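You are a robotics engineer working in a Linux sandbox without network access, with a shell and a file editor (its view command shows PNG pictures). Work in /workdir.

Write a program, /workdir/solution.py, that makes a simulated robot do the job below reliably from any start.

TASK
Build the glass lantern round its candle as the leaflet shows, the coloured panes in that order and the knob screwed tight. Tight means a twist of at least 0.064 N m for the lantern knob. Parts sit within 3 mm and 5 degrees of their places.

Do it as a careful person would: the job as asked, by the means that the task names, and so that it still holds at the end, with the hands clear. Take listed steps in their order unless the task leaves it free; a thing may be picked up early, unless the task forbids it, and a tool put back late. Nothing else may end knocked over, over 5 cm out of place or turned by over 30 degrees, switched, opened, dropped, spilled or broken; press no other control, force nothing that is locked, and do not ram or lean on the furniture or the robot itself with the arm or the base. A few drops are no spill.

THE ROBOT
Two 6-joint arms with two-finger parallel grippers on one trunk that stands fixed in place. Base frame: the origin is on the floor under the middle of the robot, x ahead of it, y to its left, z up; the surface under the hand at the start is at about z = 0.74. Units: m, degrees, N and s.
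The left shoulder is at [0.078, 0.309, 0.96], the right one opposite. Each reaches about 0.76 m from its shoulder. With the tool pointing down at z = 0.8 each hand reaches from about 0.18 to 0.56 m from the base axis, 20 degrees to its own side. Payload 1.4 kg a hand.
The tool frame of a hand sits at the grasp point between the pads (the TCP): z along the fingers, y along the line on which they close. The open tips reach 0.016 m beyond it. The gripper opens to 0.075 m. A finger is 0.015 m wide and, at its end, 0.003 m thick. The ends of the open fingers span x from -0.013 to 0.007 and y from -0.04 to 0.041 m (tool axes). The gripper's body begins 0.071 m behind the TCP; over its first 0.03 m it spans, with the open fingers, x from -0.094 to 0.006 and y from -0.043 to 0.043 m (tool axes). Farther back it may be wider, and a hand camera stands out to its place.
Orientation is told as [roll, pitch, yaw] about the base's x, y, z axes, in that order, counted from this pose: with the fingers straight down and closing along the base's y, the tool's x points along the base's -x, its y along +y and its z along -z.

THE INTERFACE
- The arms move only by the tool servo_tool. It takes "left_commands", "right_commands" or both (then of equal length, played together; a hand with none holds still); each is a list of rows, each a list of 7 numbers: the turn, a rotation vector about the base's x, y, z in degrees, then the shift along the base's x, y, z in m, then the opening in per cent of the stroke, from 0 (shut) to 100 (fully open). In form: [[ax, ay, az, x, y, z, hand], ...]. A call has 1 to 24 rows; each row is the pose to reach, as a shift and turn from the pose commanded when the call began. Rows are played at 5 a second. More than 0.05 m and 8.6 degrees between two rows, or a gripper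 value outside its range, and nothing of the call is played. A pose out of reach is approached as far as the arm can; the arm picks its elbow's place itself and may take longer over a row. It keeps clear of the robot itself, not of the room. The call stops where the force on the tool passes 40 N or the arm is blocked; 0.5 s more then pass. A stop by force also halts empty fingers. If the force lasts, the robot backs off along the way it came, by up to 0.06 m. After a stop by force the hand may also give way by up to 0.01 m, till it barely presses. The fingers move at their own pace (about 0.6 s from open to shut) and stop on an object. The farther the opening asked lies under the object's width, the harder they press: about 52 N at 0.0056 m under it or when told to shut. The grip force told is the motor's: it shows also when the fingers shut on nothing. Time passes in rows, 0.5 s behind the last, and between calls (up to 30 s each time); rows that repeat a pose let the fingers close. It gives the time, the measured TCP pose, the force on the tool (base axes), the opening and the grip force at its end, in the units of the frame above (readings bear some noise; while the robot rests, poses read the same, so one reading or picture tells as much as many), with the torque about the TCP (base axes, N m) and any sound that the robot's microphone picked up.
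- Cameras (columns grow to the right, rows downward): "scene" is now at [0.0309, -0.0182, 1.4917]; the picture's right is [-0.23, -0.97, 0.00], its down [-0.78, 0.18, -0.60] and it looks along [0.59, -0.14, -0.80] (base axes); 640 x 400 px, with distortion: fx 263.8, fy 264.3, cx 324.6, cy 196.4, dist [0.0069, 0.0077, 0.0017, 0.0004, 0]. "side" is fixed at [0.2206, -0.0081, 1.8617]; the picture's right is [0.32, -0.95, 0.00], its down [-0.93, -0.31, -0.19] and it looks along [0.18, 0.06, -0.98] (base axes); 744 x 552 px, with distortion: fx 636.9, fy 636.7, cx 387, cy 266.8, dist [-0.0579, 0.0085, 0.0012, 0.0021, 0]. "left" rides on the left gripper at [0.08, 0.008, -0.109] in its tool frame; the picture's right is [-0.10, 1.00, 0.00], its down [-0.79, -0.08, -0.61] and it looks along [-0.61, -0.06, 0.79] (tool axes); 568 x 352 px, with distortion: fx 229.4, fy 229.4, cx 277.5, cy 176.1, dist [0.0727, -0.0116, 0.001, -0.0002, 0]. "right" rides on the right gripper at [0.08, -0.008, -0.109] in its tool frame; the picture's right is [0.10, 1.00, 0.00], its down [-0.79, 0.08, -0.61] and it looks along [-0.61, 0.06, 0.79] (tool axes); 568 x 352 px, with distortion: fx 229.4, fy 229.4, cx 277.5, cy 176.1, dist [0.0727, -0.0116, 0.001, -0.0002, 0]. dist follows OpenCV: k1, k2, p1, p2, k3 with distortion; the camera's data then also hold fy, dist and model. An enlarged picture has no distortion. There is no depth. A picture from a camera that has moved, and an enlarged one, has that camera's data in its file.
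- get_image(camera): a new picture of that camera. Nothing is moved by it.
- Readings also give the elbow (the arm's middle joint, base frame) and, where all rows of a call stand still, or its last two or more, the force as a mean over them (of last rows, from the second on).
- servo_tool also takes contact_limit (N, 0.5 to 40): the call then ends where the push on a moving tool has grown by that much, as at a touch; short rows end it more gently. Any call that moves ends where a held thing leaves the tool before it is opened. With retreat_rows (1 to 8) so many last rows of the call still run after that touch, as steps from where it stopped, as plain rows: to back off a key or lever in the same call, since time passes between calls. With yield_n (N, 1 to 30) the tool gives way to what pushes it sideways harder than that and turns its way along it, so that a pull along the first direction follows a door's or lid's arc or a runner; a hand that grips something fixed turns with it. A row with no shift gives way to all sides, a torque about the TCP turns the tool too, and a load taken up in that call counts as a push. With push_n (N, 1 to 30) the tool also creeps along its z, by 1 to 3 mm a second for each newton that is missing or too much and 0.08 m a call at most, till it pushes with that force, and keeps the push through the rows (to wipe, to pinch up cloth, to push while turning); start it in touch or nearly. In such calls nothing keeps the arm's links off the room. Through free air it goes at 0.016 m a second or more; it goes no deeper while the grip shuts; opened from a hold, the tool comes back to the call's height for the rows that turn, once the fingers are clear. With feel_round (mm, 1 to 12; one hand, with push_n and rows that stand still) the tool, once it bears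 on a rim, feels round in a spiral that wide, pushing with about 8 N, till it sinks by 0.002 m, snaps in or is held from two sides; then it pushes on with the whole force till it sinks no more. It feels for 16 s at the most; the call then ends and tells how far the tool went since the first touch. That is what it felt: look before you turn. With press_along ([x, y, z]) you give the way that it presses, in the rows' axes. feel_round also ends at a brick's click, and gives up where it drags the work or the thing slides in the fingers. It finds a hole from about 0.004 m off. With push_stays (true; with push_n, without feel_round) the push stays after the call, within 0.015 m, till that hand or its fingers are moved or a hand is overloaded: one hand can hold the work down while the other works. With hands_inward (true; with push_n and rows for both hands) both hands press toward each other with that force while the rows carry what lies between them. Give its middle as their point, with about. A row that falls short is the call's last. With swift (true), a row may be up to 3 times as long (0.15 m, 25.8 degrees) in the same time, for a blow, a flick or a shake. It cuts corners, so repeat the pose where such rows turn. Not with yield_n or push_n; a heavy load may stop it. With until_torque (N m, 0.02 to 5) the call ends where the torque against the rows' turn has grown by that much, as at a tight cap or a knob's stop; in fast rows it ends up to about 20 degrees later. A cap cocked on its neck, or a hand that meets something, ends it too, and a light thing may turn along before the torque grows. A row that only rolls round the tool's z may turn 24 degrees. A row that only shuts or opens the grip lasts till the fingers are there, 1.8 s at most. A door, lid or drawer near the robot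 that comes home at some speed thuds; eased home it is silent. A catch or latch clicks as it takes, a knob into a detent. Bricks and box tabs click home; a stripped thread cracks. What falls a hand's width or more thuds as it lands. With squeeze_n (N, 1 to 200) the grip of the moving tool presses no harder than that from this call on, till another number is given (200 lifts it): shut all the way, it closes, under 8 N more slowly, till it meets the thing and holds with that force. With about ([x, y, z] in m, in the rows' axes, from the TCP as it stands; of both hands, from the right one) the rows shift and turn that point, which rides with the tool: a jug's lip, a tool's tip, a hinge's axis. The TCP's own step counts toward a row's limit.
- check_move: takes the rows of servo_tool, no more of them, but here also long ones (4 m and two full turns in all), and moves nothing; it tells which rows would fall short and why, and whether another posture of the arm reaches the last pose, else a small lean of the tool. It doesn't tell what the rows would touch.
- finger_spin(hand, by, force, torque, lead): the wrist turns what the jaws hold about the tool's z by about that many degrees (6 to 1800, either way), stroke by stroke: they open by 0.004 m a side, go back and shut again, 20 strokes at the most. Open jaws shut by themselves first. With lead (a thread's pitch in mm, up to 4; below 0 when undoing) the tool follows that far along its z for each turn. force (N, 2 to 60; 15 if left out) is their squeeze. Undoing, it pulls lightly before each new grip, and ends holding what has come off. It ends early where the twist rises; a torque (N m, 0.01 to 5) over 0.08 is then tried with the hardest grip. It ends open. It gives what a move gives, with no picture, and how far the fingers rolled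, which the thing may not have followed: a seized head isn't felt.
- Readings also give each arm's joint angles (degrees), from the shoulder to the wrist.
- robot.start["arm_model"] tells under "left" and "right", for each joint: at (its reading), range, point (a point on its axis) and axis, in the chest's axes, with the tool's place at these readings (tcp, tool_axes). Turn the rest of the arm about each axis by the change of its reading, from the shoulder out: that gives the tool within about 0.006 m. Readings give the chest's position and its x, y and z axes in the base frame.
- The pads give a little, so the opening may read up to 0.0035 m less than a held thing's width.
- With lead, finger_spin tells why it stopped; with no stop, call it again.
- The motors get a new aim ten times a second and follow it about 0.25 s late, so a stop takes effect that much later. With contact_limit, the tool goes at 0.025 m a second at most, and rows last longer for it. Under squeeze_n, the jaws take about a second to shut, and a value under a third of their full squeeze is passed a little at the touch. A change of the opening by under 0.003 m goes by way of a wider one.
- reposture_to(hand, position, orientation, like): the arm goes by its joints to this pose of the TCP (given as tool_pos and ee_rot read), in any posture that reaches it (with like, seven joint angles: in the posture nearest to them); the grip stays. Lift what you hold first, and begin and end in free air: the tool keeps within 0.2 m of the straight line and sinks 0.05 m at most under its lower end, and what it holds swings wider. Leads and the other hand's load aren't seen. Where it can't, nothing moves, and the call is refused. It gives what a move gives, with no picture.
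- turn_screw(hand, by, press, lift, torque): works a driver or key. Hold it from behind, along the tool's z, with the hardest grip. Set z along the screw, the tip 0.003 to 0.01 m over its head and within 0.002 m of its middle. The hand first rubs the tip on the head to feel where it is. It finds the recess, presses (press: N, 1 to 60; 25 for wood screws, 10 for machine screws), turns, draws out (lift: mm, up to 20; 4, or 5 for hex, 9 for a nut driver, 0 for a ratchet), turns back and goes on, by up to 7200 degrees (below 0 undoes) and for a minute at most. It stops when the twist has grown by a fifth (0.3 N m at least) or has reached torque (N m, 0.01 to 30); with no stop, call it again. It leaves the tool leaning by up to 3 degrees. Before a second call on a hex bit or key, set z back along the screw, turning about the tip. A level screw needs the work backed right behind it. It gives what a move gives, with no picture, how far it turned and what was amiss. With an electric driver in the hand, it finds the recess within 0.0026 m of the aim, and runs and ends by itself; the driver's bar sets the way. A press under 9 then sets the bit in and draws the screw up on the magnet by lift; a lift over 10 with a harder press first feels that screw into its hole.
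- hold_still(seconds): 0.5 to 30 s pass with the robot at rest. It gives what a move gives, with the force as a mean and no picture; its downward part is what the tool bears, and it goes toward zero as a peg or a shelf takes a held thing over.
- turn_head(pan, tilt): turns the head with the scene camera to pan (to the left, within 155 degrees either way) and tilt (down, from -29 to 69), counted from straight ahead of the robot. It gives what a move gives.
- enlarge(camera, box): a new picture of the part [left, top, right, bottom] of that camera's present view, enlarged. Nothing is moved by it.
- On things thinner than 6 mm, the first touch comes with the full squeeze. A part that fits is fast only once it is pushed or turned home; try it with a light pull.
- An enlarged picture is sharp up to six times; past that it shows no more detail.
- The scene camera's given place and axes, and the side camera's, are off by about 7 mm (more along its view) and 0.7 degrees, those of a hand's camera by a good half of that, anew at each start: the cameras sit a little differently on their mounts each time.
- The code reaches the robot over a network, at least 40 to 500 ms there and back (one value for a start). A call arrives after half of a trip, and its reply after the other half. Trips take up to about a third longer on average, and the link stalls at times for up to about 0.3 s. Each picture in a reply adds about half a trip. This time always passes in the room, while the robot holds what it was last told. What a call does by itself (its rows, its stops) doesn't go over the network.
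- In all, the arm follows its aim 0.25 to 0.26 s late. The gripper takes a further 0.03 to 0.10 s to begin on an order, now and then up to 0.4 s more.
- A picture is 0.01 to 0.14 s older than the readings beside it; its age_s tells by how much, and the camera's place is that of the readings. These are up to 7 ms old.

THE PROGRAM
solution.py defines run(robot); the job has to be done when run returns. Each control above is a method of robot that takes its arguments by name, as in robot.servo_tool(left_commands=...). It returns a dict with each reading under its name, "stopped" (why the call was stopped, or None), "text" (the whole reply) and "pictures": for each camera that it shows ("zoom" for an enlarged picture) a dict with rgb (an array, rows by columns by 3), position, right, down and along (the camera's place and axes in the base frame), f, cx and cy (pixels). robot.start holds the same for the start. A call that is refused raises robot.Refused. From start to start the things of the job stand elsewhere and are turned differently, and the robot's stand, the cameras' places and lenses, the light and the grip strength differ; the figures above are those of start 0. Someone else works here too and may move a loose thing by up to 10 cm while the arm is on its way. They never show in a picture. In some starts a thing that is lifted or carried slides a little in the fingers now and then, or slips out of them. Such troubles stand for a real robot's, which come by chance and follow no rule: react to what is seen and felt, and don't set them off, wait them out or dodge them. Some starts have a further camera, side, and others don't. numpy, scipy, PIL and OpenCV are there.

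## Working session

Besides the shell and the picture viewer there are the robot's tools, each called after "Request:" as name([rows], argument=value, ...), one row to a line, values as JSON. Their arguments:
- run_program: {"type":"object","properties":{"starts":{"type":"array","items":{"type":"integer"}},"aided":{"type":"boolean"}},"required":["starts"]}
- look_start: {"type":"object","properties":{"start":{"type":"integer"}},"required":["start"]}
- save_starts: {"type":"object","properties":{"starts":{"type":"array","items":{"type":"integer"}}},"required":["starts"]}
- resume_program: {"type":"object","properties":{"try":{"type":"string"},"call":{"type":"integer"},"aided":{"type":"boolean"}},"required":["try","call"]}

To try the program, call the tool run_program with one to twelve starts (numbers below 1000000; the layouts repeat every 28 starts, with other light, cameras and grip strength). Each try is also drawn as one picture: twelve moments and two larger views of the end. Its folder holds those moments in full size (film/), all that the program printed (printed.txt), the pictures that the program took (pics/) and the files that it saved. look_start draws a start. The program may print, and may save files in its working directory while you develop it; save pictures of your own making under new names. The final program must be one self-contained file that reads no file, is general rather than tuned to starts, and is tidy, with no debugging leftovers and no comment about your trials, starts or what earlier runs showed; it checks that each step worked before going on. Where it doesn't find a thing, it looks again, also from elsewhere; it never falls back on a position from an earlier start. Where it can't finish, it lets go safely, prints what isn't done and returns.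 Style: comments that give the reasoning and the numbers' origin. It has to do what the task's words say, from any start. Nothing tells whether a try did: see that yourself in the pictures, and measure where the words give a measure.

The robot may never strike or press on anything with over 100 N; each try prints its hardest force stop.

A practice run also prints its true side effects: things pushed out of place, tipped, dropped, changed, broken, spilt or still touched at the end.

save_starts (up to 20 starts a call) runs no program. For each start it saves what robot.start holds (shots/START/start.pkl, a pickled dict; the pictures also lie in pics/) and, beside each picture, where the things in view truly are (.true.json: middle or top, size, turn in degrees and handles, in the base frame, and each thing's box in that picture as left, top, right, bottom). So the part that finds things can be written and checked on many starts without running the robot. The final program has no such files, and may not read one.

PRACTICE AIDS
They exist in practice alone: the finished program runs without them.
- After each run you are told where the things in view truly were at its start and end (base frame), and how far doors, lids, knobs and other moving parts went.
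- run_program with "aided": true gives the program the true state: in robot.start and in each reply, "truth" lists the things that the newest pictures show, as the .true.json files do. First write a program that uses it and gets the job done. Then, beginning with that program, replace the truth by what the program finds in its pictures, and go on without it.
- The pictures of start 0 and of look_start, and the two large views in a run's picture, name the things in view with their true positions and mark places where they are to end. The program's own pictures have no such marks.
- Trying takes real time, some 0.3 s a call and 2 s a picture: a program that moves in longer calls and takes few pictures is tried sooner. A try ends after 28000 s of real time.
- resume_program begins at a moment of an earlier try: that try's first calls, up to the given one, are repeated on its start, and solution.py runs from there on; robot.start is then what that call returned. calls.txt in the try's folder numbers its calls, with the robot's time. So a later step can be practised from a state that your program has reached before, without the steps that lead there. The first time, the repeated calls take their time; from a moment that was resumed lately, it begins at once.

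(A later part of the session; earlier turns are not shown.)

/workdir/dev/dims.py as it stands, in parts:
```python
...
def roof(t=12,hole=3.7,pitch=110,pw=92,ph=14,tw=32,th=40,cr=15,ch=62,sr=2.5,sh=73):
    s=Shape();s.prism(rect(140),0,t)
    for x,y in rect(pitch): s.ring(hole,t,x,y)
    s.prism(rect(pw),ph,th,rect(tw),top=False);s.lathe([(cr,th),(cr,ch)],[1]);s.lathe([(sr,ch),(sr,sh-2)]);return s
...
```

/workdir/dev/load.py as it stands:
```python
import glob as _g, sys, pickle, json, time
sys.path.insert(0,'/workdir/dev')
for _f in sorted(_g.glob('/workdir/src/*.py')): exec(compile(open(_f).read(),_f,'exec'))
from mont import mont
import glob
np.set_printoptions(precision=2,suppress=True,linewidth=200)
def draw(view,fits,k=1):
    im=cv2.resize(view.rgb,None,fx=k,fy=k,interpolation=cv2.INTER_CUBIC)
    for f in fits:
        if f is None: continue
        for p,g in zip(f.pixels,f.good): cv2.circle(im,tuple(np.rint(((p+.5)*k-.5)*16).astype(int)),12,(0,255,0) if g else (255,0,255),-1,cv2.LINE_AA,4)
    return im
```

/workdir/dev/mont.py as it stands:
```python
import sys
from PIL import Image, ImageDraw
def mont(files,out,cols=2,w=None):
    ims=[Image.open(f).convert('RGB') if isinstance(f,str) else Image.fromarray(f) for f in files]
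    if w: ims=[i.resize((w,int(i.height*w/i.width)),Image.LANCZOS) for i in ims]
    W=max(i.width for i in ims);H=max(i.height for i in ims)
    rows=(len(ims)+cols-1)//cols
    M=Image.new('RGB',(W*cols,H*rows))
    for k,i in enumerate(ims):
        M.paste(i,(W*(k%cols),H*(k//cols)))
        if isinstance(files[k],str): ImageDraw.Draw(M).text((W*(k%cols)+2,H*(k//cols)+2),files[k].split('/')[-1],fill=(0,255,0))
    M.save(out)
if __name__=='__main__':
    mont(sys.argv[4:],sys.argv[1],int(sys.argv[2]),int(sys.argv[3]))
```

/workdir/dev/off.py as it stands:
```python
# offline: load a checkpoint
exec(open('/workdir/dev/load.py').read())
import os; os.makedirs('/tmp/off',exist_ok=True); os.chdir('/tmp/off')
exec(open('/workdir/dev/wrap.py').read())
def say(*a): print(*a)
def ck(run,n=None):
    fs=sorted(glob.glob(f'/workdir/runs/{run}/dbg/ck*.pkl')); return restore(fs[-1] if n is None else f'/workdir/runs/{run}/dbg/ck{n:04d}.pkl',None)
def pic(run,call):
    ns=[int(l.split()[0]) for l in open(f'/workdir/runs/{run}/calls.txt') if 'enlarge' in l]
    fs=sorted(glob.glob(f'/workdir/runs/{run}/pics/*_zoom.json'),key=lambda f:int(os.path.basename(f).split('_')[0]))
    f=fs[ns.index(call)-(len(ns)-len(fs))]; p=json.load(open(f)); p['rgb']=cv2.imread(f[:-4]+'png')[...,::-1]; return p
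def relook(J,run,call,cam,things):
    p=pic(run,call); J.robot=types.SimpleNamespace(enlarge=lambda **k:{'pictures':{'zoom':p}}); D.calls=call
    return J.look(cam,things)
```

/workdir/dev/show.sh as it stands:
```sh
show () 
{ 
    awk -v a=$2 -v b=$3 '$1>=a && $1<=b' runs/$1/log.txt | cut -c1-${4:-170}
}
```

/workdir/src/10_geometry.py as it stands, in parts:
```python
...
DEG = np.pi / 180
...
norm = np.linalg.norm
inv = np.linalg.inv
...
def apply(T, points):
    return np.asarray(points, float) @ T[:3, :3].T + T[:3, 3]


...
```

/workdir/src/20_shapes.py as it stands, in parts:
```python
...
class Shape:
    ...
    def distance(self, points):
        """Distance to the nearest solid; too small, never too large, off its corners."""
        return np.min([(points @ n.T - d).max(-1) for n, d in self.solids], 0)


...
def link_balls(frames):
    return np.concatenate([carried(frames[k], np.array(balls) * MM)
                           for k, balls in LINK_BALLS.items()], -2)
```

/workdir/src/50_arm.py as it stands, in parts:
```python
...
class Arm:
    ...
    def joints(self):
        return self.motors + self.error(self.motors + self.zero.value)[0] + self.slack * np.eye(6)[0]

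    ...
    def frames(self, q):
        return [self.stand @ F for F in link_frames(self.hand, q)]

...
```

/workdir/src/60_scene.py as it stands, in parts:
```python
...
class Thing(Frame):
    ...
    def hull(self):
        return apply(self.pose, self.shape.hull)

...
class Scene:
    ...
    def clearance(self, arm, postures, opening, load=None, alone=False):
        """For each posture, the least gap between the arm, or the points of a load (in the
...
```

```bash
cd /workdir; . dev/show.sh; show 024_start39 564 660 230
```

```text
564 t1011   pursue r [ 500 -327  849] err [ 0.7 -0.1  1.5] [ 0.1 -0.1 -0.1] F [1.3, 0.0, -2.6] [-0.01, 0.03, -0.03]
564 t1011 CHECKPOINT enter right roof
565 t1011   look scene roof:0.97/460[0.3 0.2 0.1 | -1.5 1.3 0.1]
566 t1011   look right roof:0.89/500[-0.2 -0.2 -0.1 | 1.3 -0.9 0.1]
567 t1018   move r [351 -87 992] err [5.6 1.  0.7] dq [-0.31  0.38 -0.58 -0.66 -0.29 -0.41] w32.8 F [1.5, 1.2, -2.1] Tz -0.01
568 t1018   look scene base:0.90/79[0.0 -0.0 0.0 | 0.0 0.3 -0.0] post_4:None post_1:0.79/108[0.0 0.0 0.1 | 0.1 -0.0 -0.0] post_2:0.92/104[0.0 0.0 0.1 | -0.1 -0.1 0.0] post_3:None roof:0.87/307[0.1 0.3 -0.0 | 0.2 0.1 0.8]
569 t1018   look right base:None post_4:None post_1:None post_2:0.85/20[-0.1 0.0 -0.0 | 0.0 -0.6 0.1] post_3:None roof:0.87/503[-0.1 -0.2 -0.0 | -0.6 -0.1 -0.9]
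569 t1018   off [-0.6 -0.3 -0.6 | 2.7 -6.3 43.4] mis 14.69 sd [0.07 0.08 0.12 0.16 0.18 0.22]
570 t1024   land 1234.. [-0.5 -0.4 0.2 | 1.4 0.1 3.2] trim [ 0.2 -0.3  0.4  0.5  0.2  0.3]
570 t1024   at [-0.5 -0.4 0.2 | 1.4 0.1 26.2] F[1.8, 0.7, -1.0]
571 t1024   look right base:None post_4:None post_1:None post_2:1.00/23[-0.1 0.0 0.0 | -0.4 -0.8 0.0] post_3:None roof:0.88/500[-0.0 -0.0 0.0 | -0.0 0.0 0.0]
572 t1024   look scene base:0.83/81[0.0 -0.0 -0.0 | 0.0 -0.0 -0.0] post_4:None post_1:0.80/97[0.0 0.0 0.1 | 0.0 0.0 -0.0] JUMP-post_1:0.92/95[0.0 0.1 4.3 | -0.8 0.7 -1.5] post_2:0.88/98[-0.0 0.0 -0.0 | 0.0 -0.0 -0.0] post_3:None r
572 t1024   off [-0.4 -0.3 0.5 | 1.9 0.4 26.1] mis 8.69 sd [0.06 0.06 0.11 0.11 0.14 0.17]
573 t1030   land 1234.6 [-0.1 -0.2 0.0 | 0.8 -0.1 0.1] trim [ 0.2 -0.3  0.4  0.5  0.2  0.3]
573 t1030   at [-0.1 -0.2 0.0 | 0.8 -0.1 23.1] F[0.5, 1.0, -1.6]
574 t1030   look right base:None post_4:None post_1:None post_2:1.00/21[0.0 -0.0 -0.0 | -0.0 0.2 -0.1] post_3:None roof:0.88/505[-0.0 -0.0 0.0 | -0.0 0.0 -0.0]
575 t1030   look scene base:0.86/84[0.0 -0.0 -0.0 | -0.0 -0.0 -0.0] post_4:None post_1:0.90/97[-0.0 -0.0 0.1 | -0.1 0.3 -1.0] post_2:0.88/99[-0.0 -0.0 -0.0 | 0.1 -0.0 0.0] post_3:None roof:0.86/321[-0.0 0.0 0.0 | 0.0 0.0 0.2]
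575 t1030   off [-0.1 -0.1 0.2 | 1.6 -0.3 23.2] mis 7.64 sd [0.05 0.06 0.11 0.11 0.13 0.16]
576 t1030   look right base:None post_4:None post_1:None post_2:1.00/21[0.0 -0.0 -0.0 | -0.0 0.0 -0.0] post_3:None roof:0.87/505[-0.0 -0.0 0.0 | -0.0 0.0 -0.0]
577 t1030   look scene base:0.83/84[0.0 -0.0 -0.0 | -0.0 -0.0 -0.0] post_4:None post_1:0.85/97[-0.1 -0.0 0.0 | -0.0 0.2 -1.1] post_2:0.94/99[-0.0 -0.0 -0.0 | 0.0 -0.0 0.0] post_3:None roof:0.85/321[-0.0 0.0 -0.0 | 0.0 0.0 0.1]
577 t1030   off [-0.1 -0.1 0.3 | 1.6 -0.1 23.6] mis 7.67 sd [0.05 0.05 0.1  0.1  0.13 0.15]
579 t1039   move l [321  79 914] err [3.  2.8 1.1] dq [ 0.45 -0.38 -0.07  0.12  0.48 -0.39] w21.6 F [-1.0, 1.1, 0.6] Tz 0.01
580 t1039   look right base:None post_4:None post_1:None post_2:1.00/21[0.0 -0.0 -0.0 | -0.0 0.0 -0.0] post_3:None roof:0.88/504[-0.0 -0.0 0.0 | 0.0 0.0 0.0]
581 t1039   look scene base:0.81/84[0.0 -0.0 -0.0 | -0.0 -0.0 -0.0] post_4:None post_1:0.85/97[-0.1 -0.0 0.0 | 0.0 0.0 -0.8] post_2:0.95/99[-0.0 -0.0 -0.0 | 0.0 -0.0 0.0] post_3:None roof:0.84/321[-0.0 -0.0 0.0 | 0.1 0.1 0.1]
582 t1039   look left base:0.73/79[-0.0 -0.1 -0.1 | 0.4 -0.1 0.3] post_4:0.92/196[0.0 -0.0 -0.1 | 0.0 -0.4 -0.3] post_1:0.62/291[-0.5 -0.1 0.1 | 0.5 -3.2 4.7] JUMP-post_1:0.98/275[-0.3 -1.1 -5.1 | 3.9 -2.2 4.2] post_2:None post_3:
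582 t1039   off [-0.1 -0.1 -0.0 | 2.0 -0.2 22.7] mis 7.66 sd [0.04 0.04 0.1  0.1  0.11 0.09]
583 t1044   move l [423  46 948] err [1.  4.3 1.1] dq [ 0.48 -0.91  1.13 -0.76  0.35  0.35] w21.6 F [-1.6, 1.0, -0.5] Tz -0.02
584 t1044   look right base:None post_4:None post_1:None post_2:1.00/21[-0.0 0.0 0.0 | -0.0 -0.0 -0.0] post_3:None roof:0.88/504[-0.0 -0.0 0.0 | -0.0 0.0 0.0]
585 t1044   look scene base:0.80/85[0.0 -0.0 -0.0 | -0.0 -0.0 -0.0] post_4:None post_1:0.82/99[-0.5 0.6 0.4 | -2.1 -1.7 0.3] post_2:0.97/99[-0.0 -0.0 -0.0 | -0.0 -0.0 0.0] post_3:None roof:0.87/321[0.0 -0.0 0.0 | 0.0 0.1 0.0]
586 t1044   look left base:0.39/28[0.0 0.0 0.0 | 0.1 0.4 -0.2] post_4:0.88/275[0.0 0.0 -0.1 | -0.3 -0.2 -0.4] post_1:0.85/91[0.0 -0.0 -0.3 | -0.1 0.0 -0.2] JUMP-post_1:0.97/92[-0.3 -0.5 -0.9 | 1.0 -0.8 -0.2] post_2:0.54/140[0.0 -0
586 t1044   off [-0.1 -0.1 -0.1 | 1.9 -0.3 22.7] mis 7.65 sd [0.04 0.04 0.09 0.1  0.1  0.07]
587 t1051   land 1234.6 [0.1 0.3 -0.0 | 0.0 0.2 0.2] trim [ 0.2 -0.3  0.4  0.5  0.2  0.3]
587 t1051   at [0.1 0.3 -0.0 | 0.0 0.2 14.2] F[1.0, 0.4, -1.2]
588 t1051   look right base:None post_4:None post_1:None post_2:1.00/22[-0.0 0.0 0.0 | -0.1 -0.4 0.0] post_3:None roof:0.89/505[-0.0 -0.0 0.0 | -0.0 -0.0 -0.0]
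589 t1051   look scene base:0.80/82[0.0 -0.0 -0.0 | -0.0 -0.0 -0.0] post_4:None post_1:0.84/98[0.1 0.3 0.2 | -1.2 0.3 0.2] post_2:0.86/94[-0.0 -0.0 -0.0 | 0.0 -0.0 0.0] post_3:None roof:0.88/325[-0.0 -0.0 -0.1 | -0.1 -0.1 0.1]
590 t1051   look left base:0.37/27[0.0 -0.0 -0.0 | 0.3 0.1 0.0] post_4:0.88/292[-0.0 -0.0 -0.0 | 0.1 -0.3 0.1] post_1:0.87/97[0.0 -0.0 -0.1 | 0.0 0.0 -0.0] JUMP-post_1:0.97/97[0.0 1.1 -0.2 | -1.3 -0.1 -0.3] post_2:0.52/121[0.0 0.0
590 t1051   off [0.2 0.4 1.0 | 0.8 -2.8 13.6] mis 4.61 sd [0.04 0.04 0.09 0.1  0.1  0.08]
591 t1058   land 1234.6 [0.1 -0.1 -0.0 | -0.2 -0.5 0.0] trim [ 0.2 -0.3  0.4  0.5  0.2  0.3]
591 t1058   at [0.1 -0.1 -0.0 | -0.2 -0.5 14.0] F[0.7, 0.1, -1.3]
592 t1058   look right base:None post_4:None post_1:None post_2:0.38/24[-0.9 0.0 0.2 | -0.2 -3.6 0.0] JUMP-post_2:0.83/18[-1.3 -2.6 3.3 | -5.4 -2.9 0.0] post_3:None roof:0.88/505[-0.0 -0.0 0.0 | -0.0 -0.0 -0.0]
593 t1058   look scene base:0.82/80[0.0 -0.0 -0.0 | -0.0 -0.0 -0.0] post_4:None post_1:0.81/93[-0.0 -0.7 -0.0 | 0.6 0.1 0.4] post_2:0.90/89[1.0 0.8 0.1 | -1.7 2.0 1.7] post_3:None roof:0.87/326[-0.0 0.0 -0.0 | -0.2 -0.0 0.2]
594 t1058   look left base:0.35/26[0.0 -0.0 0.0 | 0.2 0.1 0.0] post_4:0.86/292[0.0 -0.0 -0.0 | -0.1 0.0 -0.0] post_1:0.93/97[0.0 0.0 -0.0 | -0.1 0.0 -0.1] post_2:0.44/124[-0.0 -0.1 -0.1 | 0.2 -0.0 0.3] JUMP-post_2:0.94/77[-0.0 1.7
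594 t1058   off [0.1 -0.1 -1.0 | 0.7 1.0 15.8] mis 4.70 sd [0.03 0.04 0.09 0.1  0.1  0.07]
595 t1066   land 1234.6 [-0.3 -0.1 0.1 | 0.4 -0.6 0.9] trim [ 0.2 -0.3  0.4  0.5  0.2  0.3]
595 t1066   at [-0.3 -0.1 0.1 | 0.4 -0.6 14.9] F[1.4, -0.2, -1.6]
596 t1066   look right base:None post_4:None post_1:None post_2:0.44/27[-1.2 0.0 -0.1 | -0.1 -2.9 0.1] JUMP-post_2:1.00/21[-1.0 -2.7 4.0 | -5.7 -2.2 0.0] post_3:None roof:0.88/505[-0.0 -0.0 0.0 | -0.0 -0.0 -0.0]
597 t1066   look scene base:0.80/81[0.0 -0.0 -0.0 | 0.0 -0.0 -0.0] post_4:None post_1:0.81/89[-0.0 -0.1 0.1 | 0.1 0.0 0.0] post_2:0.95/93[1.1 1.0 0.1 | -1.8 1.9 -0.8] post_3:None roof:0.86/320[-0.0 0.0 0.1 | 0.1 0.3 0.1]
598 t1066   look left base:0.35/26[-0.0 -0.0 0.0 | 0.3 0.0 0.1] post_4:0.89/292[0.0 -0.0 -0.0 | -0.1 -0.1 -0.1] post_1:0.95/97[0.0 0.0 0.0 | -0.0 0.1 -0.1] post_2:0.43/116[-0.0 -0.2 -0.1 | 0.2 -0.0 0.4] JUMP-post_2:0.89/75[-0.0 1.
598 t1066   off [-0.2 -0.1 0.3 | 1.3 -0.6 14.3] mis 4.19 sd [0.03 0.04 0.09 0.1  0.1  0.07]
599 t1073   land 1234.6 [0.0 0.3 -0.3 | -0.4 0.1 -0.3] trim [ 0.2 -0.3  0.4  0.5  0.2  0.3]
599 t1073   at [0.0 0.3 -0.3 | -0.4 0.1 13.7] F[0.8, 0.4, -1.3]
600 t1073   look right base:None post_4:None post_1:None post_2:0.43/28[-1.5 0.0 0.1 | -0.1 -3.4 0.1] JUMP-post_2:1.00/19[-1.1 -2.9 4.0 | -5.7 -2.8 0.1] post_3:None roof:0.88/505[-0.0 -0.0 0.0 | -0.0 -0.0 -0.0]
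601 t1073   look scene base:0.81/80[0.0 -0.0 -0.0 | -0.0 -0.0 -0.0] post_4:None post_1:0.81/90[-0.0 -0.1 0.0 | 0.1 0.0 0.0] post_2:0.91/91[1.2 1.0 0.2 | -1.9 2.5 -1.2] post_3:None roof:0.87/325[0.0 0.1 -0.0 | -0.4 0.1 -0.0]
602 t1073   look left base:0.23/26[-0.0 -0.0 -0.0 | 0.1 -0.1 0.1] post_4:0.88/290[-0.0 -0.0 -0.0 | 0.1 -0.0 0.0] post_1:0.94/95[-0.0 0.0 0.0 | 0.0 0.1 -0.0] post_2:0.38/112[-0.0 -0.0 -0.1 | -0.0 0.0 -0.0] JUMP-post_2:0.80/71[-0.0 
602 t1073   off [0.1 0.4 -0.2 | 0.1 -0.3 13.1] mis 3.76 sd [0.03 0.04 0.09 0.1  0.1  0.07]
602 t1073   peck
603 t1077   at [-0.9 -0.8 -0.1 | -1.6 1.0 4.4] F[0.1, 1.3, 0.6]
604 t1077   look right base:None post_4:None post_1:None post_2:0.41/27[-1.0 0.0 0.2 | -0.2 -2.0 0.0] JUMP-post_2:0.75/28[0.5 1.2 -2.7 | 0.8 -10.8 -0.6] post_3:None roof:0.87/503[-0.0 0.0 0.0 | -0.1 -0.0 -0.0]
605 t1077   look scene base:0.80/83[0.0 -0.0 -0.0 | 0.0 -0.0 -0.0] post_4:None post_1:0.87/83[-0.0 -0.0 0.0 | 0.0 -0.0 -0.0] post_2:0.61/102[-0.9 -0.7 0.6 | 1.5 -1.3 0.4] post_3:None roof:0.86/317[-0.0 0.0 0.0 | 0.3 0.3 0.2]
606 t1077   look left base:0.37/27[-0.0 -0.0 -0.0 | 0.1 -0.0 0.0] post_4:0.86/285[-0.0 -0.0 -0.0 | 0.0 -0.1 0.1] post_1:0.71/58[-0.0 0.0 0.0 | -0.0 -0.1 -0.0] JUMP-post_1:0.93/61[0.3 0.2 -1.5 | 0.2 0.2 0.0] post_2:None post_3:0.44
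606 t1077   off [-0.9 -0.7 1.7 | -3.3 0.0 4.1] mis 1.09 sd [0.04 0.04 0.09 0.1  0.1  0.08]
606 t1077 > lower right roof
607 t1081   pursue r [343 -90 950] err [-2.4 -1.3  4. ] [ 0.5 -0.9 -0.1] F [-0.8, -0.7, 0.3] [-0.09, 0.11, 0.0]
608 t1082   pursue r [345 -89 949] err [-1.  -0.5  2.5] [-0.  -0.3 -0.1] F [-0.1, -0.7, 1.1] [-0.11, 0.15, 0.01]
608 t1082 > let_go right roof base
609 t1084   move r [346 -88 950] err [1.  0.9 1.2] dq [ 0.03  0.06 -0.33  0.05 -0.02  0.02] w32.8 F [2.0, 1.2, -2.0] Tz -0.03
610 t1085   at [-0.5 -0.2 1.5 | -1.6 -1.4 3.5]
611 t1088   move r [ 343  -91 1005] err [-1.7  1.8 -5.1] dq [ 0.42  0.46  0.57 -0.36 -0.09 -0.39] w51.1 F [0.1, -0.1, -0.9] Tz 0.03
612 t1088   look left base:0.37/27[-0.0 -0.0 -0.1 | 0.4 -0.1 0.0] post_4:0.91/272[-0.0 -0.0 -0.2 | 0.4 -0.7 0.0] post_1:0.98/51[-0.0 -0.1 0.0 | -0.3 -0.1 0.1] post_2:None post_3:0.48/126[0.0 0.0 0.4 | -0.7 -0.2 0.1] roof:0.88/478[
613 t1088   look right base:None post_4:None post_1:None post_2:None post_3:None roof:0.86/517[-0.0 -0.0 -0.0 | -0.1 -0.0 0.1]
614 t1088   look scene base:0.77/84[-0.0 -0.0 0.0 | -0.0 0.0 -0.0] post_4:None post_1:0.82/87[-0.2 -0.2 0.2 | 0.2 -0.3 0.1] post_2:0.52/104[0.1 -0.0 0.2 | 0.2 0.0 -0.1] post_3:None roof:0.87/421[-0.0 0.0 -0.0 | -0.4 0.1 0.0]
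614 t1088   off [-0.1 0.0 2.0 | -1.2 -1.7 2.3] mis 0.49 sd [0.04 0.04 0.12 0.13 0.11 0.09]
614 t1088   at [-0.1 0.0 2.0 | -1.2 -1.7 2.3]
614 t1088 CHECKPOINT persist knob
614 t1088 > fit_part knob
615 t1088   look scene base:0.72/65[-0.0 -0.0 0.0 | 0.0 0.0 -0.0] pane_holder:0.82/77[0.0 -0.0 -0.0 | 0.0 0.1 0.0] JUMP-pane_holder:0.97/78[-0.0 -0.0 -0.3 | -0.1 1.0 -0.0] post_holder:1.00/113[-0.0 0.0 0.0 | 0.0 -0.0 0.0] knob:0.7
615 t1088 > take right knob ease 0.69 tilt 40 pad [ 0.  0. 16.] q [   8.   19.   60. -104.   32.   48.]
617 t1097   move l [ 189  542 1071] err [3.4 2.  0.8] dq [-0.22  0.71 -0.66 -0.1  -0.39 -0.36] w21.6 F [0.1, 0.2, 1.4] Tz -0.01
618 t1103   move r [ 341 -207  816] err [2.3 0.  2.2] dq [ 0.38 -0.45 -0.25  0.13 -0.75 -0.11] w46.2 F [-0.3, 0.6, 0.5] Tz 0.01
619 t1103   look right knob:0.83/151[0.0 -0.0 0.1 | -0.9 2.2 0.2]
620 t1106   move r [ 344 -194  760] err [ 0.4 -0.3  1.1] dq [-0.29 -0.23  0.2  -0.27  0.4   0.04] w46.2 F [0.3, -0.1, 0.3] Tz 0.0
621 t1106   look right knob:0.76/148[0.0 -0.1 -0.1 | 0.8 -0.9 0.5]
623 t1110   pursue r [ 335 -195  800] err [-8.3 -2.2 -8.7] [-0.6  2.  -0.2] F [-0.3, 0.4, -2.5] [-0.09, -0.06, 0.02]
623 t1110 CHECKPOINT enter right knob
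624 t1110   look scene knob:0.69/26[-0.9 -0.2 -0.0 | -1.2 -0.3 -0.5]
625 t1110   look right knob:0.81/107[0.6 -0.1 -0.0 | -1.1 0.3 1.1]
626 t1117   move r [ 349  -88 1017] err [ 1.5 -0.4  1.9] dq [-0.42 -0.28  0.12 -0.42  0.53 -0.16] w26.8 F [-0.6, -1.5, -1.4] Tz 0.0
627 t1117   look scene base:0.79/75[-0.0 -0.0 0.1 | 0.0 0.1 -0.0] roof:0.23/440[0.0 -0.0 -0.1 | -0.1 -0.2 0.0] JUMP-roof:0.91/435[0.1 4.6 0.5 | 6.3 -0.0 6.1] knob:0.86/43[0.2 -0.1 -0.0 | 0.1 0.0 1.2]
628 t1117   look right base:None roof:0.96/333[-0.1 0.0 -0.1 | -0.1 -1.1 -0.9] knob:0.89/103[0.4 0.1 0.0 | 0.1 -0.1 -1.5]
628 t1117   off [1.2 -0.4 -0.4 | -8.1 -9.5 38.2] mis 14.69 sd [0.31 0.32 7.69 0.13 0.18 0.11]
629 t1123   land 1234.6 [-0.4 0.2 4.7 | -0.3 -1.0 -0.8] trim [ 0.3  0.2 -0.1  0.3 -0.4  0.1]
629 t1123   at [-0.4 0.2 4.7 | -0.3 -1.0 21.2] F[1.8, 0.2, 0.7]
630 t1123   look right base:None roof:0.96/391[-0.1 -0.1 -0.0 | 0.0 -0.7 0.2] knob:0.85/103[-0.0 0.0 -0.0 | -0.0 0.0 -0.0]
631 t1123   look scene base:0.79/92[0.0 -0.0 0.0 | -0.0 0.0 -0.0] roof:0.90/444[0.0 -0.0 0.0 | -0.0 0.1 0.2] knob:0.85/41[-0.0 0.0 -0.0 | -0.2 -0.4 0.2]
631 t1123   off [-0.3 0.5 4.8 | 0.2 -0.9 20.7] mis 9.92 sd [0.23 0.24 7.69 0.09 0.11 0.07]
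632 t1123   look right base:None roof:0.95/391[0.0 -0.0 -0.0 | -0.0 -0.0 0.0] knob:0.87/103[-0.0 0.0 -0.0 | -0.0 0.0 -0.0]
633 t1123   look scene base:0.84/91[-0.0 -0.0 0.0 | -0.0 -0.0 -0.0] roof:0.90/444[0.0 -0.0 0.0 | -0.0 0.1 0.1] knob:0.83/41[-0.0 0.0 -0.0 | -0.0 -0.1 0.0]
633 t1123   off [-0.3 0.5 4.8 | 0.1 -0.9 20.7] mis 9.93 sd [0.19 0.2  7.69 0.07 0.09 0.06]
634 t1131   land .234.6 [0.0 -0.2 2.7 | -0.4 -0.4 -0.3] trim [ 0.3  0.2 -0.1  0.3 -0.4  0.1]
634 t1131   at [0.0 -0.2 2.7 | -0.4 -0.4 12.7] F[1.3, -0.3, -0.8]
635 t1131   look right base:None roof:0.94/412[-0.0 0.0 -0.1 | -0.1 -0.3 -0.1] knob:0.88/100[0.0 -0.1 -0.0 | 0.0 0.0 -0.0]
636 t1131   look scene base:0.80/92[0.0 -0.0 0.0 | -0.0 -0.0 -0.0] roof:0.90/428[0.0 0.0 0.0 | -0.0 0.0 0.1] knob:0.82/39[-0.0 0.0 -0.0 | -0.0 -0.1 0.0]
636 t1131   off [0.1 -0.1 2.8 | 0.7 -0.2 12.4] mis 7.70 sd [0.17 0.18 7.69 0.07 0.09 0.06]
637 t1137   land .234.6 [0.1 -0.1 2.6 | -0.5 0.0 -0.0] trim [ 0.3  0.2 -0.1  0.3 -0.4  0.1]
637 t1137   at [0.1 -0.1 2.6 | -0.5 0.0 13.0] F[0.8, 0.1, 0.5]
638 t1137   look right base:None roof:0.95/411[-0.0 0.0 -0.0 | 0.0 -0.1 -0.1] knob:0.89/100[0.0 -0.0 -0.0 | 0.0 0.0 -0.0]
639 t1137   look scene base:0.80/91[0.0 -0.0 0.0 | -0.0 -0.0 -0.0] roof:0.90/430[0.0 0.0 0.0 | -0.0 0.0 0.1] knob:0.79/39[0.0 0.0 -0.0 | -0.0 -0.1 0.0]
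639 t1137   off [0.1 -0.0 2.7 | 0.7 -0.0 12.6] mis 7.78 sd [0.15 0.16 7.69 0.06 0.09 0.06]
639 t1137   peck
640 t1140   at [0.0 -2.8 2.8 | 0.4 0.6 7.3] F[1.1, 0.1, 3.7]
641 t1140   look right base:None roof:0.89/378[-0.1 -0.0 -0.0 | 0.4 -0.7 -0.2] JUMP-roof:0.95/378[-0.0 -0.0 0.0 | 1.1 -0.6 -0.6] knob:0.88/101[0.1 -0.1 -0.0 | 0.2 0.3 -0.1]
642 t1140   look scene base:0.81/108[0.0 -0.0 0.0 | 0.0 0.0 -0.0] roof:0.90/402[-0.0 -0.0 0.1 | 0.1 -0.0 0.2] knob:0.78/40[-0.1 0.0 -0.0 | -0.2 -0.3 0.1]
642 t1140   off [0.1 -2.8 2.9 | 0.5 0.3 7.4] mis 6.53 sd [0.3  0.24 7.69 0.1  0.15 0.08]
642 t1140 CHECKPOINT screw right knob
644 t1147   move r [347 -73 985] err [ 1.5 -3.   0.7] dq [-0.03 -0.28  0.27 -0.2  -0.83  0.92] w27.1 F [-0.3, -0.8, -0.8] Tz 0.03
646 t1154   move r [352 -73 987] err [-2.3  0.6  0.5] dq [ 0.4  -0.59  0.55 -0.47 -0.35 -0.87] w54.2 F [-0.4, -0.1, -0.3] Tz -0.07
647 t1154   look right base:None roof:0.86/403[-0.0 0.0 -0.1 | -1.2 -0.9 -0.3] knob:0.51/138[-0.0 0.4 0.0 | 0.1 -0.0 -0.9] JUMP-knob:0.87/134[-3.0 5.9 0.0 | -0.9 0.5 -1.7]
648 t1154   look scene base:0.76/93[0.0 -0.0 -0.0 | 0.0 -0.0 -0.0] roof:0.87/390[0.0 0.0 -0.1 | -0.3 0.6 0.0] knob:0.74/99[0.1 0.0 -0.0 | -0.0 -0.8 0.3]
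648 t1154   off [-2.9 3.1 2.6 | -0.2 -0.2 6.1] mis 6.06 sd [0.37 0.3  7.96 0.1  0.14 0.08]
648 t1154   at [-2.9 3.1 2.6 | -0.2 -0.2 6.1]
650 t1163   move r [348 -73 986] err [ 3.1 -0.5  3. ] dq [-0.2  -0.16 -0.16 -0.5  -0.08  1.45] w26.9 F [0.0, -0.8, 0.3] Tz 0.01
652 t1169   move r [352 -75 986] err [-1.2  0.6  0.4] dq [ 0.3  -0.27  0.19 -0.19 -0.3  -0.43] w54.1 F [-0.7, 0.1, -0.9] Tz -0.02
653 t1169   look right base:None roof:0.88/414[-0.1 0.0 0.2 | -0.5 -0.9 -0.0] knob:0.92/134[-0.2 0.0 -0.0 | -0.1 0.0 -0.3]
654 t1169   look scene base:0.75/89[0.0 -0.0 0.0 | 0.0 -0.0 -0.0] roof:0.86/386[0.0 -0.0 -0.0 | -0.1 0.4 0.1] knob:0.70/112[0.1 0.0 -0.0 | 0.0 -0.0 0.1]
654 t1169   off [-2.9 3.1 2.8 | -0.2 -0.2 5.8] mis 5.91 sd [0.29 0.24 7.96 0.07 0.11 0.07]
654 t1169   at [-2.9 3.1 2.8 | -0.2 -0.2 5.8]
656 t1178   move r [347 -74 984] err [ 2.3 -1.5  1.3] dq [-0.73  0.1  -0.4   0.15  1.04  1.58] w27.1 F [-1.2, 0.0, -0.9] Tz 0.03
658 t1184   move r [353 -76 986] err [-0.8  0.7  0.7] dq [ 0.12  0.09 -0.25  0.35  0.1   0.2 ] w54.2 F [-1.0, 0.2, -0.7] Tz 0.03
659 t1184   look right base:None roof:0.89/419[-0.0 0.0 -0.1 | 0.2 -0.3 -0.3] knob:0.93/136[-0.1 0.1 -0.0 | -0.1 0.0 -0.3]
660 t1184   look scene base:0.80/89[0.0 -0.0 -0.0 | 0.0 -0.0 -0.0] roof:0.87/391[0.0 -0.0 -0.1 | -0.6 0.2 0.0] knob:0.75/114[0.0 0.0 -0.0 | 0.0 0.0 0.0]
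660 t1184   off [-3.1 3.3 2.6 | -0.2 -0.2 5.5] mis 5.77 sd [0.27 0.22 7.97 0.07 0.1  0.07]
660 t1184   at [-3.1 3.3 2.6 | -0.2 -0.2 5.5]
```

```bash
cd /workdir; d=runs/024_start39/dbg; python3 dev/mont.py /tmp/m.jpg 3 560 $d/0590.jpg $d/0594.jpg $d/0606.jpg $d/0612.jpg $d/0614.jpg $d/0615.jpg $d/0624.jpg $d/0627.jpg $d/0628.jpg; . dev/show.sh; show 024_start39 586 594 600 | grep "look left"
```

```text
586 t1044   look left base:0.39/28[0.0 0.0 0.0 | 0.1 0.4 -0.2] post_4:0.88/275[0.0 0.0 -0.1 | -0.3 -0.2 -0.4] post_1:0.85/91[0.0 -0.0 -0.3 | -0.1 0.0 -0.2] JUMP-post_1:0.97/92[-0.3 -0.5 -0.9 | 1.0 -0.8 -0.2] post_2:0.54/140[0.0 -0.0 0.0 | -0.0 0.0 -0.0] post_3:0.56/169[0.0 -0.0 0.1 | -0.1 -0.2 0.1] roof:0.97/349[-0.0 -0.0 -0.0 | 0.4 0.0 -0.2]
590 t1051   look left base:0.37/27[0.0 -0.0 -0.0 | 0.3 0.1 0.0] post_4:0.88/292[-0.0 -0.0 -0.0 | 0.1 -0.3 0.1] post_1:0.87/97[0.0 -0.0 -0.1 | 0.0 0.0 -0.0] JUMP-post_1:0.97/97[0.0 1.1 -0.2 | -1.3 -0.1 -0.3] post_2:0.52/121[0.0 0.0 0.0 | -0.0 0.0 -0.0] JUMP-post_2:0.91/78[-0.0 0.2 -6.8 | 8.6 -0.1 -0.0] post_3:0.51/152[0.0 0.0 0.0 | -0.1 -0.1 0.0] roof:0.86/415[0.0 0.0 0.0 | 0.3 -0.1 -0.2]
594 t1058   look left base:0.35/26[0.0 -0.0 0.0 | 0.2 0.1 0.0] post_4:0.86/292[0.0 -0.0 -0.0 | -0.1 0.0 -0.0] post_1:0.93/97[0.0 0.0 -0.0 | -0.1 0.0 -0.1] post_2:0.44/124[-0.0 -0.1 -0.1 | 0.2 -0.0 0.3] JUMP-post_2:0.94/77[-0.0 1.7 -4.1 | 7.3 -0.1 0.4] post_3:0.54/155[0.0 0.0 0.0 | -0.1 -0.1 0.0] roof:0.87/420[0.0 0.0 0.0 | 0.3 -0.0 0.1]
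```

View /tmp/m.jpg

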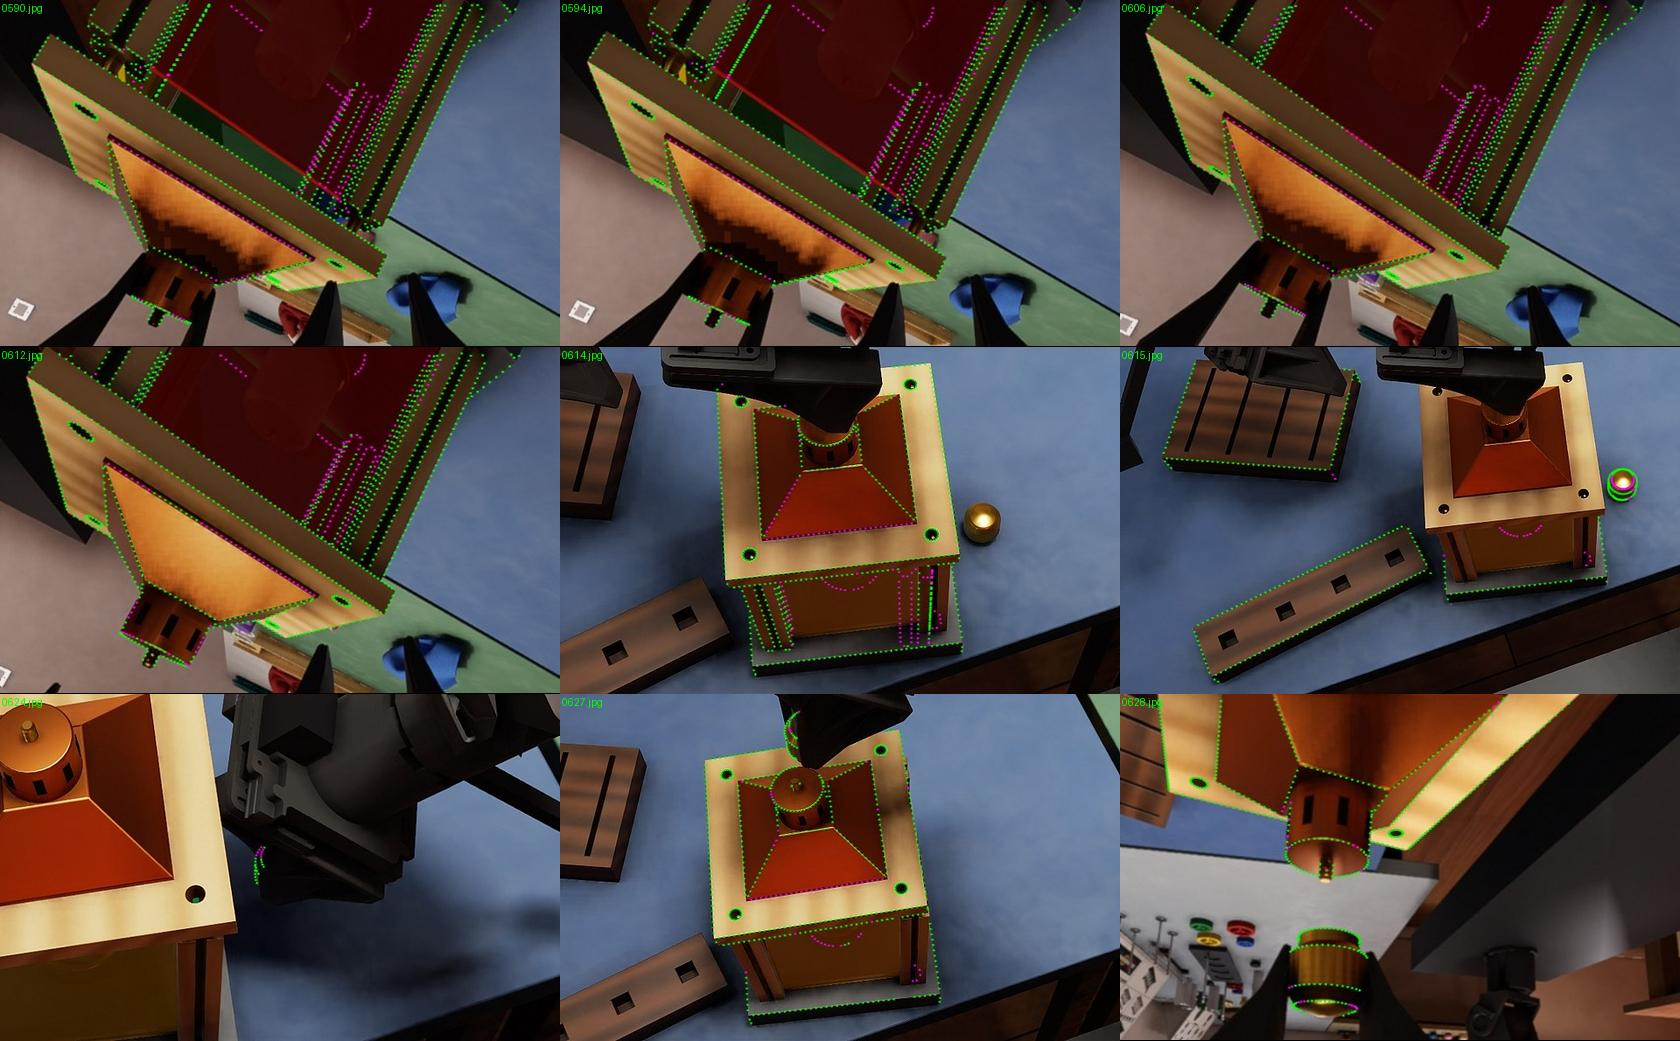

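```bash
cd /workdir; cat > /tmp/a.py <<'E'
exec(open('/workdir/dev/off.py').read())
J=ck('024_start39',623); a=J.arms['right']
q=a.joints[None]
print(a.joints/DEG, J.clearance(a,q,a.width))
fr=a.frames(a.joints); B=link_balls(fr)
for t in J.things:
    if t is J.knob: continue
    d=t.shape.distance(apply(inv(t.pose),B[:,:3]))-B[:,3]; print(t.name, d.min()*1e3, d.argmin(), (apply(inv(a.pose),B[d.argmin(),:3])*1e3).round())
print(J.roof.pose)
H=apply(inv(a.pose),J.roof.hull)*1e3; H=H[J.roof.shape.hull[:,2]<1e-3]; print(H[np.argsort(norm(H-[0,0,-150],axis=1))[:12]].round())
E
python3 /tmp/a.py; sed -n '620,628p' runs/024_start39/calls.txt | cut -c1-1500; ls runs/024_start39/film
```

```text
620 1106.0 s servo_tool
621 1106.2 s enlarge
622 1107.5 s servo_tool
623 1110.4 s servo_tool
624 1110.6 s enlarge
625 1111.0 s enlarge
626 1116.9 s servo_tool
627 1117.1 s enlarge
628 1117.6 s enlarge
00_0s.png
01_37s.png
02_98s.png
03_150s.png
04_246s.png
05_352s.png
06_556s.png
07_766s.png
08_952s.png
09_1117s.png
10_1376s.png
11_1567s.pngTraceback (most recent call last):
  File "/tmp/a.py", line 2, in <module>
    J=ck('024_start39',623); a=J.arms['right']
  File "<string>", line 7, in ck
  File "<string>", line 74, in restore
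AttributeError: Can't get attribute 'Refused' on <module '__main__' from '/tmp/a.py'>
```

```bash
cd /workdir; sed -i 's/^def ck(run/class Refused(Exception): pass\ndef ck(run/' dev/off.py; python3 /tmp/a.py; python3 - <<'E'
import sys
exec(open('/workdir/dev/off.py').read())
p=pic('024_start39',624); cv2.imwrite('/tmp/m.png',cv2.resize(p['rgb'][...,::-1],None,fx=1.6,fy=1.6)); print(p['rgb'].shape)
E
```

```text
[  8.57   7.11  58.04 -88.57  32.05  47.2 ] [0.01]
leaflet 358.8287594496334 12 [-78. -31. -79.]
post holder 169.53117742992475 14 [-78.  31. -79.]
pane holder 271.47702197625057 14 [-78.  31. -79.]
base 84.48372135610953 21 [ -9. -31. -79.]
cup 92.59417702335868 20 [-32.  31. -79.]
candle 72.42230851938275 14 [-78.  31. -79.]
post 1 121.49866893181606 14 [-78.  31. -79.]
post 2 36.42527635625899 17 [-55.  31. -79.]
post 3 21.312435307830405 13 [-78.   0. -79.]
post 4 124.76307554485817 14 [-78.  31. -79.]
blue pane 37.19488733297326 13 [-78.   0. -79.]
green pane 19.695940895203844 14 [-78.  31. -79.]
yellow pane 30.77336288401207 14 [-78.  31. -79.]
red pane 136.35328033075828 14 [-78.  31. -79.]
roof 10.414041610584512 14 [-78.  31. -79.]
[[ 0.22 -0.98 -0.    0.35]
 [ 0.98  0.22  0.   -0.08]
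 [-0.   -0.    1.    0.89]
 [ 0.    0.    0.    1.  ]]
[[ -86.   33.  -47.]
 [ -89.   18.  -45.]
 [ -83.   48.  -49.]
 [ -92.    3.  -43.]
 [ -80.   64.  -51.]
 [ -95.  -12.  -41.]
 [ -76.   79.  -53.]
 [ -99.  -27.  -39.]
 [ -73.   94.  -55.]
 [-102.  -42.  -37.]
 [ -85.   97.  -45.]
 [-113.  -38.  -27.]]
(397, 640, 3)
```

```bash
cd /workdir; python3 dev/mont.py /tmp/m.jpg 2 900 /tmp/m.png runs/024_start39/film/09_1117s.png
```

```text
(no output)
```

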